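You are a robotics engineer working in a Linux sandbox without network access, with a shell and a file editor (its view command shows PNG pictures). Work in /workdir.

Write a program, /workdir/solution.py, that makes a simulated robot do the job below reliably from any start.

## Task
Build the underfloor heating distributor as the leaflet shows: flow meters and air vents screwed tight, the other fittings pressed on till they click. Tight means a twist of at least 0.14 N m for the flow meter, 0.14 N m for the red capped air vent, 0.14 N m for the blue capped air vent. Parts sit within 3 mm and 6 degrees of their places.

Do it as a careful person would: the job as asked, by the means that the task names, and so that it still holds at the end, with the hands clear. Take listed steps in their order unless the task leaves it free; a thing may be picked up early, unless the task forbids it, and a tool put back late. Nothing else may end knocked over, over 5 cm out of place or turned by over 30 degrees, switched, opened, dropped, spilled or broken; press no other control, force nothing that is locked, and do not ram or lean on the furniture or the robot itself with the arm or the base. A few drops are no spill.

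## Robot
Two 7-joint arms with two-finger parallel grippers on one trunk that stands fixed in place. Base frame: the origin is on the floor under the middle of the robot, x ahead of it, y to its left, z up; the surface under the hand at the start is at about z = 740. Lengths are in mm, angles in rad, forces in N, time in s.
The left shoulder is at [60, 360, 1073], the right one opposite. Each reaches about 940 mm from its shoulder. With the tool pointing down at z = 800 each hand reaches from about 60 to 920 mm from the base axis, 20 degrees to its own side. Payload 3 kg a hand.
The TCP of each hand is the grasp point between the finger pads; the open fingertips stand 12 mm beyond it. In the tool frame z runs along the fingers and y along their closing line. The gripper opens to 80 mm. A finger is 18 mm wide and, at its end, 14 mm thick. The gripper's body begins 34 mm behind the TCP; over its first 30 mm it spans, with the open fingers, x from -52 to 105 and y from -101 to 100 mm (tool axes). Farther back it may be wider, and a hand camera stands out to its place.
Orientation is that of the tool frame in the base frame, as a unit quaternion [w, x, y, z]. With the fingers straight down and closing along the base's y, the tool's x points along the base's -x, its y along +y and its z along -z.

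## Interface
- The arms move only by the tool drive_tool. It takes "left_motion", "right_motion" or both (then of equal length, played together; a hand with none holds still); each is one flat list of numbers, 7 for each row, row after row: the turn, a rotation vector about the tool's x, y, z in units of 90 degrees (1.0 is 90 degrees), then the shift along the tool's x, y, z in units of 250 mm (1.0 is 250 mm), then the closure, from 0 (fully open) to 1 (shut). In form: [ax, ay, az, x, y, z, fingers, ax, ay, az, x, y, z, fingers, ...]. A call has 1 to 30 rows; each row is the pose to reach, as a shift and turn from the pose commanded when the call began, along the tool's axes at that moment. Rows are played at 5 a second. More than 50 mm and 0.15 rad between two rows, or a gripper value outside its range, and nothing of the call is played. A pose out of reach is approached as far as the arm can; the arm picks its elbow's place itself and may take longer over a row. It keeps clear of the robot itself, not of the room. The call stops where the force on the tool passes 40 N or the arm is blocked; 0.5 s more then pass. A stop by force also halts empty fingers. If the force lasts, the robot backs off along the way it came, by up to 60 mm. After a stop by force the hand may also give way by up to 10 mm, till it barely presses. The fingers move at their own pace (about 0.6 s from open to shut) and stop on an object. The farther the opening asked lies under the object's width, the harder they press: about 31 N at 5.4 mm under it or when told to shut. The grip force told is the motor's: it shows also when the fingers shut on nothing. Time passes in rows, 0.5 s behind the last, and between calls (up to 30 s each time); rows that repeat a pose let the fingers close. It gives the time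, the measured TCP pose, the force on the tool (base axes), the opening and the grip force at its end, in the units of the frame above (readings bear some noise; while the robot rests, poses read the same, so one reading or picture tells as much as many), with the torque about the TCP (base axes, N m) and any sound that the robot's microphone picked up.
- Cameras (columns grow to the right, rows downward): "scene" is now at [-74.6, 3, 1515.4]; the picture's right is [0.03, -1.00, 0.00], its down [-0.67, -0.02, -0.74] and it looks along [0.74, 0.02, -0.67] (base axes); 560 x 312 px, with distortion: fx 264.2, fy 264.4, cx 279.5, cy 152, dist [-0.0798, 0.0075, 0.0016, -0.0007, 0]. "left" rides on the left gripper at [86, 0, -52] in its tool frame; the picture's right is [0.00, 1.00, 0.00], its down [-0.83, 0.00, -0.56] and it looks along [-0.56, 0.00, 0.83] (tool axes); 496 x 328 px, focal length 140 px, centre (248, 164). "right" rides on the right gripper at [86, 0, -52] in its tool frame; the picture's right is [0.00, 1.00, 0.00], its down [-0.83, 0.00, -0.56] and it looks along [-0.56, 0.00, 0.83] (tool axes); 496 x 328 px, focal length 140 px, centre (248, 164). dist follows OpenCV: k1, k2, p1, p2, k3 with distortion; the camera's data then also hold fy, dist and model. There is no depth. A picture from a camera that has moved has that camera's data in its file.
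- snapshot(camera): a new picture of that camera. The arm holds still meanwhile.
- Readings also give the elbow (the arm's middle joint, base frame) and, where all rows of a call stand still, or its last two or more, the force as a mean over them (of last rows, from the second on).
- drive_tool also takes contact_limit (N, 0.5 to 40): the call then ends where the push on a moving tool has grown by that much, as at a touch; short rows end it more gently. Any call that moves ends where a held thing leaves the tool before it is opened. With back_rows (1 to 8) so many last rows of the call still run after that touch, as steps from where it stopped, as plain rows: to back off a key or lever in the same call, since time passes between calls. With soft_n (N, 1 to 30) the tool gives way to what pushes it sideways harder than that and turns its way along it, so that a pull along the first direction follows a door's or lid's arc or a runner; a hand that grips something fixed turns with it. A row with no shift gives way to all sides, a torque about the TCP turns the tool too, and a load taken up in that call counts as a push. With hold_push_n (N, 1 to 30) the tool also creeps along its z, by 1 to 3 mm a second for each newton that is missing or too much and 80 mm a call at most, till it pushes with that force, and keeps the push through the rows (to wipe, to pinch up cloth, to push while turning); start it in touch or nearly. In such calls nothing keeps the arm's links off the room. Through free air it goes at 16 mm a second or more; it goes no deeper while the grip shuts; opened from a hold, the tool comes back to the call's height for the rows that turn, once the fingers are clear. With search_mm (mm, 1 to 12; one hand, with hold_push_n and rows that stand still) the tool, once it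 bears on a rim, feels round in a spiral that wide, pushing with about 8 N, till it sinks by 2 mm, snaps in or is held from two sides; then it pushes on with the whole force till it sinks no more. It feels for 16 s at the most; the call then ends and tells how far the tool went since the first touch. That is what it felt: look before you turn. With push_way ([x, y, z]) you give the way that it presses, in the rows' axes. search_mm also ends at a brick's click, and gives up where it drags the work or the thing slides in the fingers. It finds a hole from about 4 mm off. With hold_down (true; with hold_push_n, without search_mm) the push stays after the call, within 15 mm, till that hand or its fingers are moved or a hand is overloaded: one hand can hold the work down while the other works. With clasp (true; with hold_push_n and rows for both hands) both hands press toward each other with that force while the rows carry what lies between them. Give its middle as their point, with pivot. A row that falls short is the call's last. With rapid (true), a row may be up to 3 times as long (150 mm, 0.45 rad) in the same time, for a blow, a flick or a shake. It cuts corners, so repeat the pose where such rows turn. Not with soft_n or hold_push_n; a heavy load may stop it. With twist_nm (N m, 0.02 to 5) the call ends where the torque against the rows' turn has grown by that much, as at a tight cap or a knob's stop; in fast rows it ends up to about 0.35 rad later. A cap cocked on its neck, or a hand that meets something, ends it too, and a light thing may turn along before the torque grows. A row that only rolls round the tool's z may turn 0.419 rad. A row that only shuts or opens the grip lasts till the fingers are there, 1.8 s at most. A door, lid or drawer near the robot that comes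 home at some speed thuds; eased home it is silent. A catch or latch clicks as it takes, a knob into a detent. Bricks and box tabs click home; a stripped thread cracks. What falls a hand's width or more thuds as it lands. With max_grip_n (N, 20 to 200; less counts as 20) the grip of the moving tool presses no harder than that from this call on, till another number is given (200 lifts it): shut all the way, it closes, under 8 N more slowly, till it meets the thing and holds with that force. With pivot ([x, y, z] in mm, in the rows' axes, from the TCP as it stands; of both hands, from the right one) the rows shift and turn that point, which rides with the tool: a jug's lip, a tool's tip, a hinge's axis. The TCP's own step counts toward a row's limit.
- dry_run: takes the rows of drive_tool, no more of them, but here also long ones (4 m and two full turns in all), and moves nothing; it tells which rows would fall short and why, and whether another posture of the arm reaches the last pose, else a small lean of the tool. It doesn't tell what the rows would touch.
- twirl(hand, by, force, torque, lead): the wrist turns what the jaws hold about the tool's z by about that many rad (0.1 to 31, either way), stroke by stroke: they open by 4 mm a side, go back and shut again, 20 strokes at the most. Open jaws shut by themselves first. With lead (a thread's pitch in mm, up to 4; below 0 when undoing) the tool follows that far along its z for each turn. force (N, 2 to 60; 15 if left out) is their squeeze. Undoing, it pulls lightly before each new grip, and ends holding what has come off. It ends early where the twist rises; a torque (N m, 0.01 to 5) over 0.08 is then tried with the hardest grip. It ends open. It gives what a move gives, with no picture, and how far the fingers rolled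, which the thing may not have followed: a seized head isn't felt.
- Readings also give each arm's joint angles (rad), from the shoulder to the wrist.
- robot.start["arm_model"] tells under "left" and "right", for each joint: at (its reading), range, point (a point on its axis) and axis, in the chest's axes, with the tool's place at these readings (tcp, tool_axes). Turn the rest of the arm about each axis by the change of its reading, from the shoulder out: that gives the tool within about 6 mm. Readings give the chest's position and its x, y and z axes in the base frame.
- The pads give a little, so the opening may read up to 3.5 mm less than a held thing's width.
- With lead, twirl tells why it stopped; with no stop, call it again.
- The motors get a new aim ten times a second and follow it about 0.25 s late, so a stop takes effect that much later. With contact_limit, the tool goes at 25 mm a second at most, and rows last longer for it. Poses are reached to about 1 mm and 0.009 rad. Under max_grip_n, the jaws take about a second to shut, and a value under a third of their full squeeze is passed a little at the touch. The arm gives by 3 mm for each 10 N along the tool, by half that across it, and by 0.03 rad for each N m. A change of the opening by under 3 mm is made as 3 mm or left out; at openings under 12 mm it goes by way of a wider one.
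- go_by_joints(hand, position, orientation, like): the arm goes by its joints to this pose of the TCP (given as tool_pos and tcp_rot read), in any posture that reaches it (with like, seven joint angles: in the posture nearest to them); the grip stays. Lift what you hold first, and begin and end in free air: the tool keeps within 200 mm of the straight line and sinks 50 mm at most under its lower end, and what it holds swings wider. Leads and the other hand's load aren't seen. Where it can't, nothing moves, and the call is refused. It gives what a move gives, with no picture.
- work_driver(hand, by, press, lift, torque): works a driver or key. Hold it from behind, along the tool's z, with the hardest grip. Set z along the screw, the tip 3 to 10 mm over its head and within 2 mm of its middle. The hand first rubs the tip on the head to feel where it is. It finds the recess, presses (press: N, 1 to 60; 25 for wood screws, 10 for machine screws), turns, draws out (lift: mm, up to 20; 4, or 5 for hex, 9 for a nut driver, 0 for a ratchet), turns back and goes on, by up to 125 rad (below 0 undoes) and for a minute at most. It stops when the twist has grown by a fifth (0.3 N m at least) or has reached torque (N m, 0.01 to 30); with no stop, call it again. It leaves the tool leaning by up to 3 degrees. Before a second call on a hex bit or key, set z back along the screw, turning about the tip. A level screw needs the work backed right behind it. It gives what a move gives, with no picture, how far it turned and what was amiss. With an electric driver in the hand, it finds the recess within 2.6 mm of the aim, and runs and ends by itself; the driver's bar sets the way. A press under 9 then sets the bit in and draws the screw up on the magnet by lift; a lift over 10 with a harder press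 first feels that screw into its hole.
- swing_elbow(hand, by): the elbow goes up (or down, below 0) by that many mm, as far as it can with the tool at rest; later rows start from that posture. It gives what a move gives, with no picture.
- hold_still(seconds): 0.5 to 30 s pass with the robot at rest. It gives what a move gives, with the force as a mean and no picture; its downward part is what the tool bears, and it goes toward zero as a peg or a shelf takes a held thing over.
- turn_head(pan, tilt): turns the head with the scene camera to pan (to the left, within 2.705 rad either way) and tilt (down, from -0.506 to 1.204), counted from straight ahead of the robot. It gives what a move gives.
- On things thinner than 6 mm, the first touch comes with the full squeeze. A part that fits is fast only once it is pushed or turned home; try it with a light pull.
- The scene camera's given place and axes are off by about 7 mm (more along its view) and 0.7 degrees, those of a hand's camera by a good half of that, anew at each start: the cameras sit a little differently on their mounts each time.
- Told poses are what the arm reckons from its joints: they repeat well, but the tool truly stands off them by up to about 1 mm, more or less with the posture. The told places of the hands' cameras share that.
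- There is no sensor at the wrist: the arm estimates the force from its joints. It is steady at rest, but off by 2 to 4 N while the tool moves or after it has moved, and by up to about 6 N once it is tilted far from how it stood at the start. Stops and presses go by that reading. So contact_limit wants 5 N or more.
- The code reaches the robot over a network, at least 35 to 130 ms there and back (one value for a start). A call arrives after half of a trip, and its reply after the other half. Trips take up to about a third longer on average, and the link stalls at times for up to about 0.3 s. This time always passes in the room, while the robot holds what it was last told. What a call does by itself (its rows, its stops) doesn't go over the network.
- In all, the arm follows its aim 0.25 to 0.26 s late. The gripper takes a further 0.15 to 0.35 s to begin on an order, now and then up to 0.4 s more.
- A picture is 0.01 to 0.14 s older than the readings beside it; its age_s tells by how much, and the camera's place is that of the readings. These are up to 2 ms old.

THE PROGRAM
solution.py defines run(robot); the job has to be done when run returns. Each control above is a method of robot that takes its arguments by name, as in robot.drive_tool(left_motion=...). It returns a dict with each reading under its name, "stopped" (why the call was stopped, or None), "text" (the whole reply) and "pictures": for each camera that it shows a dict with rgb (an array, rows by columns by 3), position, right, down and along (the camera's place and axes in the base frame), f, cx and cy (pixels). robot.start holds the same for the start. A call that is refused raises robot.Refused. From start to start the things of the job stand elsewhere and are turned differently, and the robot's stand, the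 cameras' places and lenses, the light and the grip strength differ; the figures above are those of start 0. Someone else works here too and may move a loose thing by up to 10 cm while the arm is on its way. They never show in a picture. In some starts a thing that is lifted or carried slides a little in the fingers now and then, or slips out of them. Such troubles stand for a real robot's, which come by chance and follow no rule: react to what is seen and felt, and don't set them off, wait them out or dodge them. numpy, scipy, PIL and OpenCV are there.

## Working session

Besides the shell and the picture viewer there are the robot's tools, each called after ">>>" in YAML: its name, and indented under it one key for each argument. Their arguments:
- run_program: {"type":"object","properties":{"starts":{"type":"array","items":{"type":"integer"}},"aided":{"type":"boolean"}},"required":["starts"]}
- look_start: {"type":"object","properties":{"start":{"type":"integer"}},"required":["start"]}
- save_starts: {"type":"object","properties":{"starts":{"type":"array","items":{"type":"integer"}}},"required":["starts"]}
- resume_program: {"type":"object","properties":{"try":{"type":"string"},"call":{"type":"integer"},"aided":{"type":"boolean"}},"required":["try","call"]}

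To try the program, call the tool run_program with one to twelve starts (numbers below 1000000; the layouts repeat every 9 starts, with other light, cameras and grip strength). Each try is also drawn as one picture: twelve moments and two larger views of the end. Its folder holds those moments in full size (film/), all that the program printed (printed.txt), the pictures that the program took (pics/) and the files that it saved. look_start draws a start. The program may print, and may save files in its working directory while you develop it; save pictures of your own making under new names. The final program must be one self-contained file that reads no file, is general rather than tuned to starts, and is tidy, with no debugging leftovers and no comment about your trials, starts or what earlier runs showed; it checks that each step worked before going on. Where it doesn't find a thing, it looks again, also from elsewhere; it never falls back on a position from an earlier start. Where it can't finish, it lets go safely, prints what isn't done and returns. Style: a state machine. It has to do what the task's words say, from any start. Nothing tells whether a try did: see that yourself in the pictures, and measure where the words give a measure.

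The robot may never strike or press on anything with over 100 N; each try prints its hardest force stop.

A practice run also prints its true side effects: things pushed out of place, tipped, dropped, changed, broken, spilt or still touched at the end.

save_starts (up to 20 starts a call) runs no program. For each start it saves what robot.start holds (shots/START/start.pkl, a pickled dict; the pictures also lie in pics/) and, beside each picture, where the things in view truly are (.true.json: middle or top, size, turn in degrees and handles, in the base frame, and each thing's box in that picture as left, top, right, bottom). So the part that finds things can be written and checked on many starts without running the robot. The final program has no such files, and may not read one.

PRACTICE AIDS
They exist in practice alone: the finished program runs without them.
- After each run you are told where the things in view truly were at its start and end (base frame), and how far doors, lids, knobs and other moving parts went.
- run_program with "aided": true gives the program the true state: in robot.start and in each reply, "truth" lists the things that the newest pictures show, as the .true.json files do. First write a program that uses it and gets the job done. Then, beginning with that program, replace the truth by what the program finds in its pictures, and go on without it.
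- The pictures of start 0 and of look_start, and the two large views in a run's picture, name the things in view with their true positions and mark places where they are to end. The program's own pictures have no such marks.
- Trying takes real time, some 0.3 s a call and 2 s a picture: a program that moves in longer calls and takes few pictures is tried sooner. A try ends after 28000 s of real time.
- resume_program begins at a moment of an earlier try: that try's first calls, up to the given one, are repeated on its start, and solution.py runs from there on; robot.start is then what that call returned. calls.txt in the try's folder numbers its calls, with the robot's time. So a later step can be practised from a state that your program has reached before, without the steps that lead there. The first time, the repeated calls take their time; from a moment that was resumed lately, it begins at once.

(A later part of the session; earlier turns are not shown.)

View /workdir/v/wheels049r.png

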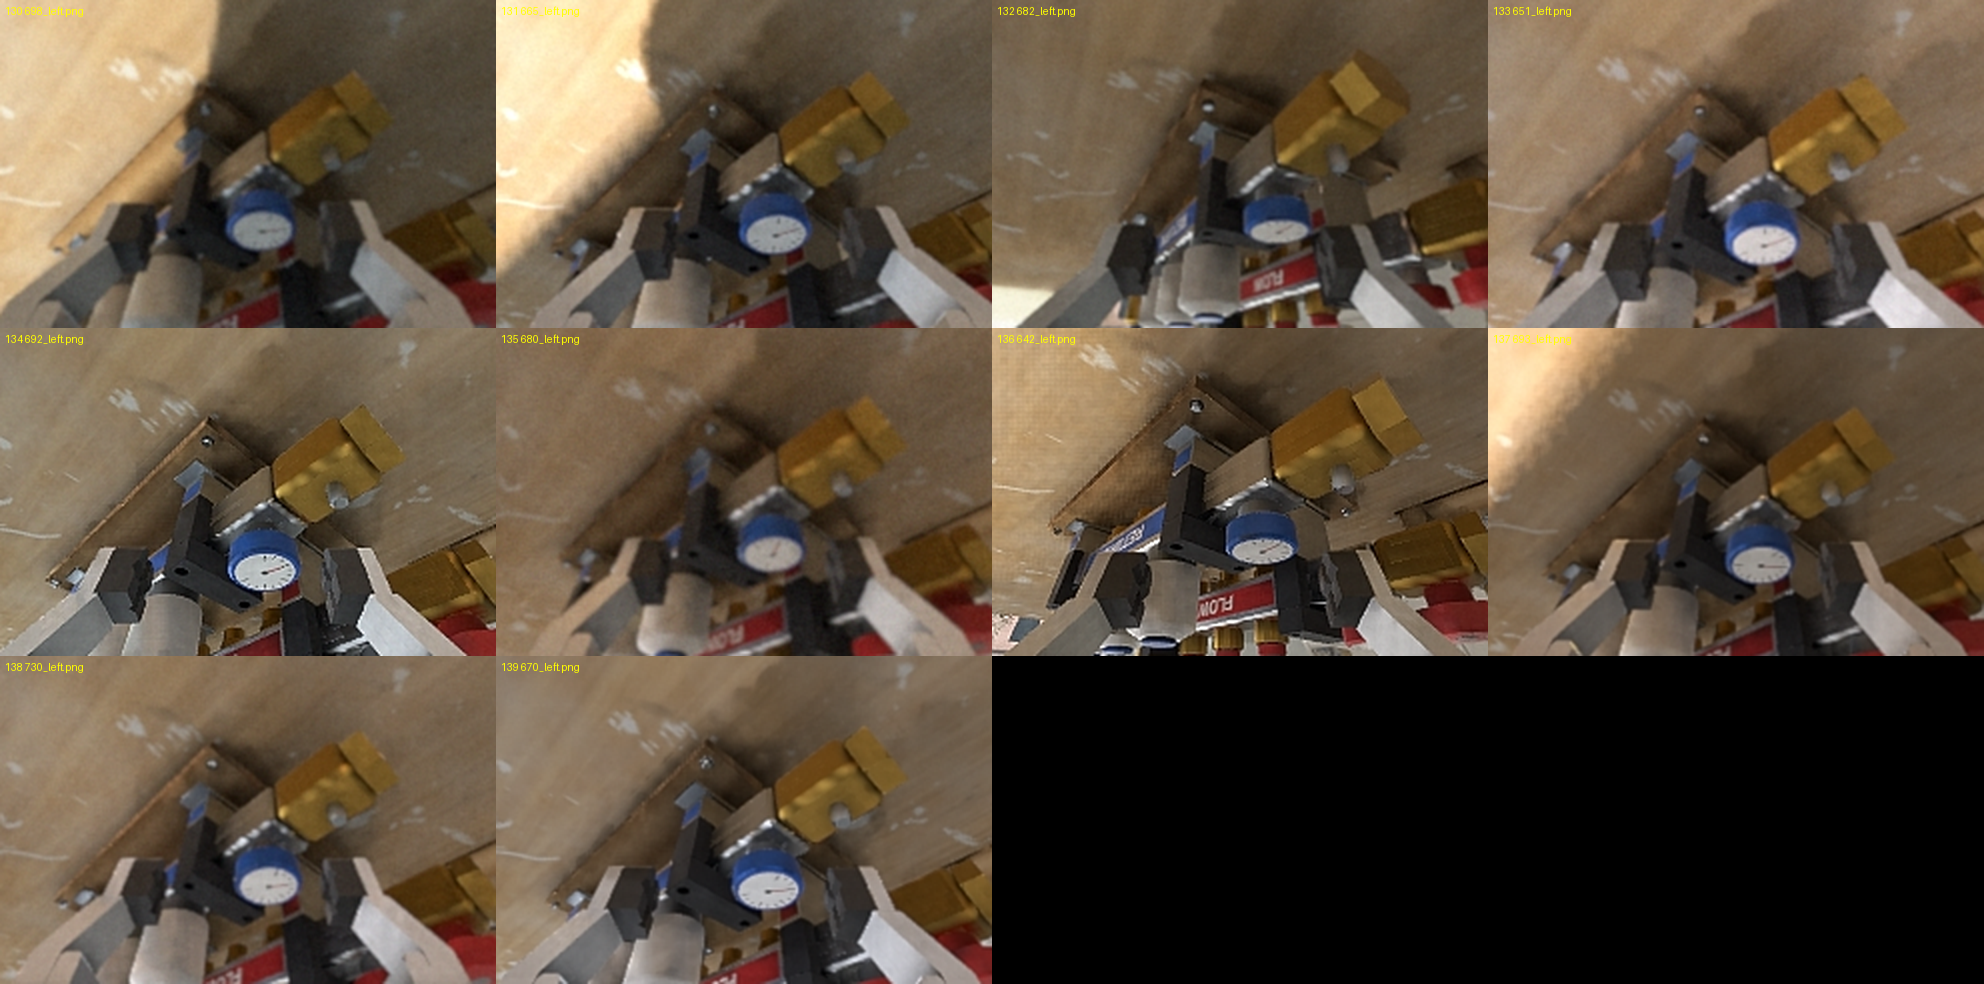

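>>> resume_program:
  try: "049_start130"
  call: 245
  aided: true

```text
start 130: the program ran to its end; ended at 555 s after 13 calls; force stops 0; side effects: none; picture: runs/050_start130/film.png
truly, at the start (base frame, mm): red banded manifold bar middle [930.0, 258.0, 778.0], turned -90.0 degrees; blue banded manifold bar middle [930.0, -267.0, 778.0], turned -90.0 degrees; bar clamp middle [693.0, 241.0, 747.0], turned -122.0 degrees; bar clamp middle [655.0, 434.0, 747.0], turned -52.0 degrees; bar clamp middle [579.0, -348.0, 747.0], turned -97.0 degrees; bar clamp middle [748.0, -493.0, 747.0], turned -92.0 degrees; flow meter middle [774.0, 130.0, 769.0], turned -94.0 degrees; flow meter middle [799.0, 226.0, 769.0], turned -103.0 degrees; flow meter middle [836.0, 350.0, 769.0], turned -71.0 degrees; valve actuator middle [775.0, -258.0, 765.0], turned -103.0 degrees; valve actuator middle [839.0, -257.0, 765.0], turned -92.0 degrees; valve actuator middle [860.0, -363.0, 765.0], turned -75.0 degrees; red capped air vent middle [718.0, 168.0, 764.0], turned -60.0 degrees; blue capped air vent middle [753.0, -177.0, 764.0], turned -114.0 degrees; red dial thermometer middle [705.0, 305.0, 751.0], turned -86.0 degrees; blue dial thermometer middle [698.0, -322.0, 751.0], turned -120.0 degrees
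truly, at the end (base frame, mm): red banded manifold bar middle [806.0, -1.0, 820.0], turned -90.0 degrees; blue banded manifold bar middle [710.0, -1.0, 792.0], turned -90.0 degrees; bar clamp middle [806.0, 63.0, 848.0], turned -90.0 degrees; bar clamp middle [710.0, 63.0, 820.0], turned -90.0 degrees; bar clamp middle [806.0, -113.0, 848.0], turned -90.0 degrees; bar clamp middle [710.0, -113.0, 820.0], turned -90.0 degrees; flow meter middle [806.0, -72.0, 870.0], turned -99.0 degrees; flow meter middle [799.0, 226.0, 769.0], turned -103.0 degrees; flow meter middle [836.0, 350.0, 769.0], turned -71.0 degrees; valve actuator middle [775.0, -258.0, 765.0], turned -103.0 degrees; valve actuator middle [584.0, -85.0, 765.0], turned -89.0 degrees; valve actuator middle [860.0, -363.0, 765.0], turned -75.0 degrees; red capped air vent middle [584.0, 124.0, 764.0], turned -67.0 degrees; blue capped air vent middle [583.0, -174.0, 764.0], turned -122.0 degrees; red dial thermometer middle [705.0, 305.0, 751.0], turned -86.0 degrees; blue dial thermometer middle [698.0, -322.0, 751.0], turned -120.0 degrees
as left [('flow meter', -99.0)]
grip 17.4 opening 14.3 Tz 0.03 None [('flow meter', -99.0)] False
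grip 29.0 opening 14.3 Tz 0.13 None [('flow meter', -99.0)] False
```

>>> resume_program:
  try: "049_start137"
  call: 489
  aided: true

```text
start 137: the program ran to its end; ended at 1167 s after 13 calls; force stops 0; side effects: none; picture: runs/051_start137/film.png
truly, at the start (base frame, mm): red banded manifold bar middle [930.0, 259.0, 778.0], turned -90.0 degrees; blue banded manifold bar middle [930.0, -266.0, 778.0], turned -90.0 degrees; bar clamp middle [560.0, 254.0, 747.0], turned -105.0 degrees; bar clamp middle [564.0, 329.0, 747.0], turned -60.0 degrees; bar clamp middle [689.0, -292.0, 747.0], turned -74.0 degrees; bar clamp middle [631.0, -473.0, 747.0], turned -113.0 degrees; flow meter middle [835.0, 139.0, 769.0], turned -78.0 degrees; flow meter middle [849.0, 244.0, 769.0], turned -121.0 degrees; flow meter middle [848.0, 378.0, 769.0], turned -58.0 degrees; valve actuator middle [828.0, -186.0, 765.0], turned -123.0 degrees; valve actuator middle [738.0, -198.0, 765.0], turned -87.0 degrees; valve actuator middle [858.0, -429.0, 765.0], turned -69.0 degrees; red capped air vent middle [755.0, 198.0, 764.0], turned -126.0 degrees; blue capped air vent middle [650.0, -233.0, 764.0], turned -88.0 degrees; red dial thermometer middle [800.0, 320.0, 751.0], turned -81.0 degrees; blue dial thermometer middle [795.0, -262.0, 751.0], turned -126.0 degrees
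truly, at the end (base frame, mm): red banded manifold bar middle [806.0, -2.0, 820.0], turned -90.0 degrees; blue banded manifold bar middle [710.0, -2.0, 792.0], turned -90.0 degrees; bar clamp middle [806.0, 63.0, 848.0], turned -90.0 degrees; bar clamp middle [710.0, 63.0, 820.0], turned -90.0 degrees; bar clamp middle [710.0, -113.0, 820.0], turned -90.0 degrees; bar clamp middle [806.0, -113.0, 848.0], turned -90.0 degrees; flow meter middle [806.0, -25.0, 870.0], turned -60.0 degrees; flow meter middle [806.0, -73.0, 870.0], turned -123.0 degrees; flow meter middle [806.0, 23.0, 870.0], turned -66.0 degrees; valve actuator middle [710.0, -26.0, 838.0], turned -131.0 degrees; valve actuator middle [710.0, -74.0, 838.0], turned -109.0 degrees; valve actuator middle [710.0, 22.0, 838.0], turned -110.0 degrees; red capped air vent middle [755.0, 198.0, 764.0], turned -126.0 degrees; blue capped air vent middle [709.0, -156.0, 837.0], turned -89.0 degrees; red dial thermometer middle [800.0, 320.0, 751.0], turned -81.0 degrees; blue dial thermometer middle [795.0, -262.0, 751.0], turned -126.0 degrees
as left [('blue capped air vent', -89.0)]
grip 19.7 opening 28.3 Tz 0.24 None [('blue capped air vent', -89.0)] False
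grip 31.4 opening 28.6 Tz 0.54 None [('blue capped air vent', -89.0)] False
```

>>> resume_program:
  try: "049_start130"
  call: 557
  aided: true

```text
start 130: the program ran to its end; ended at 1330 s after 13 calls; force stops 0; side effects: none; picture: runs/052_start130/film.png
truly, at the start (base frame, mm): red banded manifold bar middle [930.0, 258.0, 778.0], turned -90.0 degrees; blue banded manifold bar middle [930.0, -267.0, 778.0], turned -90.0 degrees; bar clamp middle [693.0, 241.0, 747.0], turned -122.0 degrees; bar clamp middle [655.0, 434.0, 747.0], turned -52.0 degrees; bar clamp middle [579.0, -348.0, 747.0], turned -97.0 degrees; bar clamp middle [748.0, -493.0, 747.0], turned -92.0 degrees; flow meter middle [774.0, 130.0, 769.0], turned -94.0 degrees; flow meter middle [799.0, 226.0, 769.0], turned -103.0 degrees; flow meter middle [836.0, 350.0, 769.0], turned -71.0 degrees; valve actuator middle [775.0, -258.0, 765.0], turned -103.0 degrees; valve actuator middle [839.0, -257.0, 765.0], turned -92.0 degrees; valve actuator middle [860.0, -363.0, 765.0], turned -75.0 degrees; red capped air vent middle [718.0, 168.0, 764.0], turned -60.0 degrees; blue capped air vent middle [753.0, -177.0, 764.0], turned -114.0 degrees; red dial thermometer middle [705.0, 305.0, 751.0], turned -86.0 degrees; blue dial thermometer middle [698.0, -322.0, 751.0], turned -120.0 degrees
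truly, at the end (base frame, mm): red banded manifold bar middle [806.0, -3.0, 820.0], turned -90.0 degrees; blue banded manifold bar middle [710.0, -3.0, 792.0], turned -90.0 degrees; bar clamp middle [806.0, 63.0, 848.0], turned -90.0 degrees; bar clamp middle [710.0, 63.0, 820.0], turned -90.0 degrees; bar clamp middle [806.0, -113.0, 848.0], turned -90.0 degrees; bar clamp middle [710.0, -113.0, 820.0], turned -90.0 degrees; flow meter middle [806.0, -74.0, 870.0], turned -99.0 degrees; flow meter middle [806.0, -26.0, 870.0], turned -86.0 degrees; flow meter middle [806.0, 22.0, 870.0], turned -75.0 degrees; valve actuator middle [710.0, -74.0, 838.0], turned -111.0 degrees; valve actuator middle [710.0, -26.0, 838.0], turned -90.0 degrees; valve actuator middle [710.0, 22.0, 838.0], turned -126.0 degrees; red capped air vent middle [805.0, -156.0, 865.0], turned -67.0 degrees; blue capped air vent middle [709.0, -156.0, 837.0], turned -123.0 degrees; red dial thermometer middle [705.0, 305.0, 751.0], turned -86.0 degrees; blue dial thermometer middle [698.0, -322.0, 751.0], turned -120.0 degrees
as left [('red capped air vent', -67.0)]
grip 16.9 opening 28.3 Tz -0.05 None [('red capped air vent', -67.0)] False
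grip 29.1 opening 28.0 Tz -0.03 None [('red capped air vent', -67.0)] False
```

```bash
cd /workdir; cp dev/solution_049.py solution.py
```

```text
(no output)
```

```bash
cd /workdir; cmp solution.py dev/solution_049.py && cmp solution.py runs/049_start130/solution.py && echo "final in place"; grep -n "open(\|exec(\|truth\|devpart" solution.py; python3 - <<'EOF'
from PIL import Image, ImageDraw
import glob
W,H=496,328
sheet=Image.new('RGB',(W*4,H*3))
for k,s in enumerate(range(130,140)):
    f=sorted(glob.glob('runs/049_start%d/pics/*.png'%s))[-6]
    im=Image.open(f).convert('RGB').crop((124,100,372,264)).resize((W,H),Image.LANCZOS); ImageDraw.Draw(im).text((5,5),'%d %s'%(s,f.split('/')[-1]),fill='yellow')
    sheet.paste(im,(k%4*W,k//4*H))
sheet.save('v/wheels049r.png')
EOF
for s in $(seq 130 139); do echo "$s: $(tr '\n' '|' < runs/049_start$s/printed.txt)"; done
```

```text
final in place
130: The distributor is built.|
131: The distributor is built.|
132: CARRY: the actuator slipped out of the fingers|The distributor is built.|
133: The distributor is built.|
134: PICK: the clamp has been moved|The distributor is built.|
135: The distributor is built.|
136: The distributor is built.|
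137: CARRY: the flow meter slipped out of the fingers|CARRY: the blue vent slipped out of the fingers|The distributor is built.|
138: PICK: the blue bar does not lie flat and deep between the pads|PICK: the fingers met something on their way to the blue bar|PICK: the fingers met something on their way to the blue bar|The distributor is built.|
139: The distributor is built.|
```

View /workdir/v/wheels049r.png

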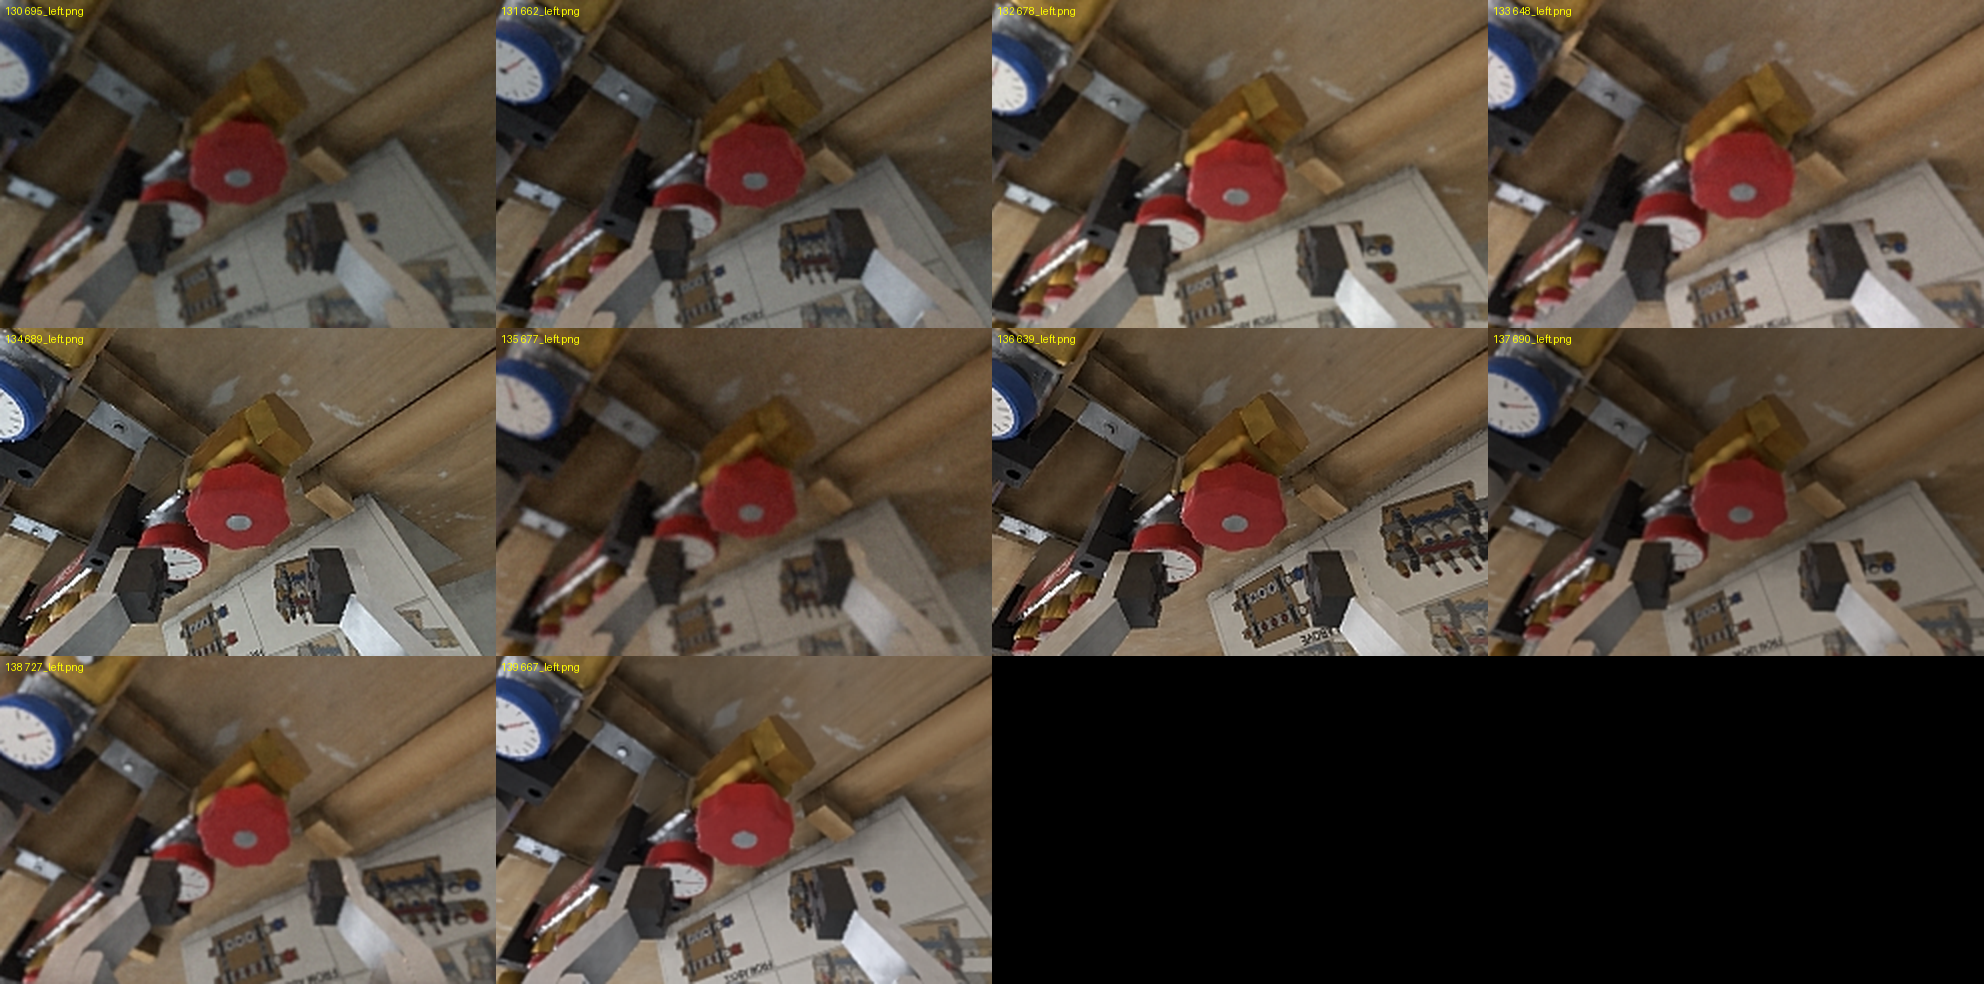

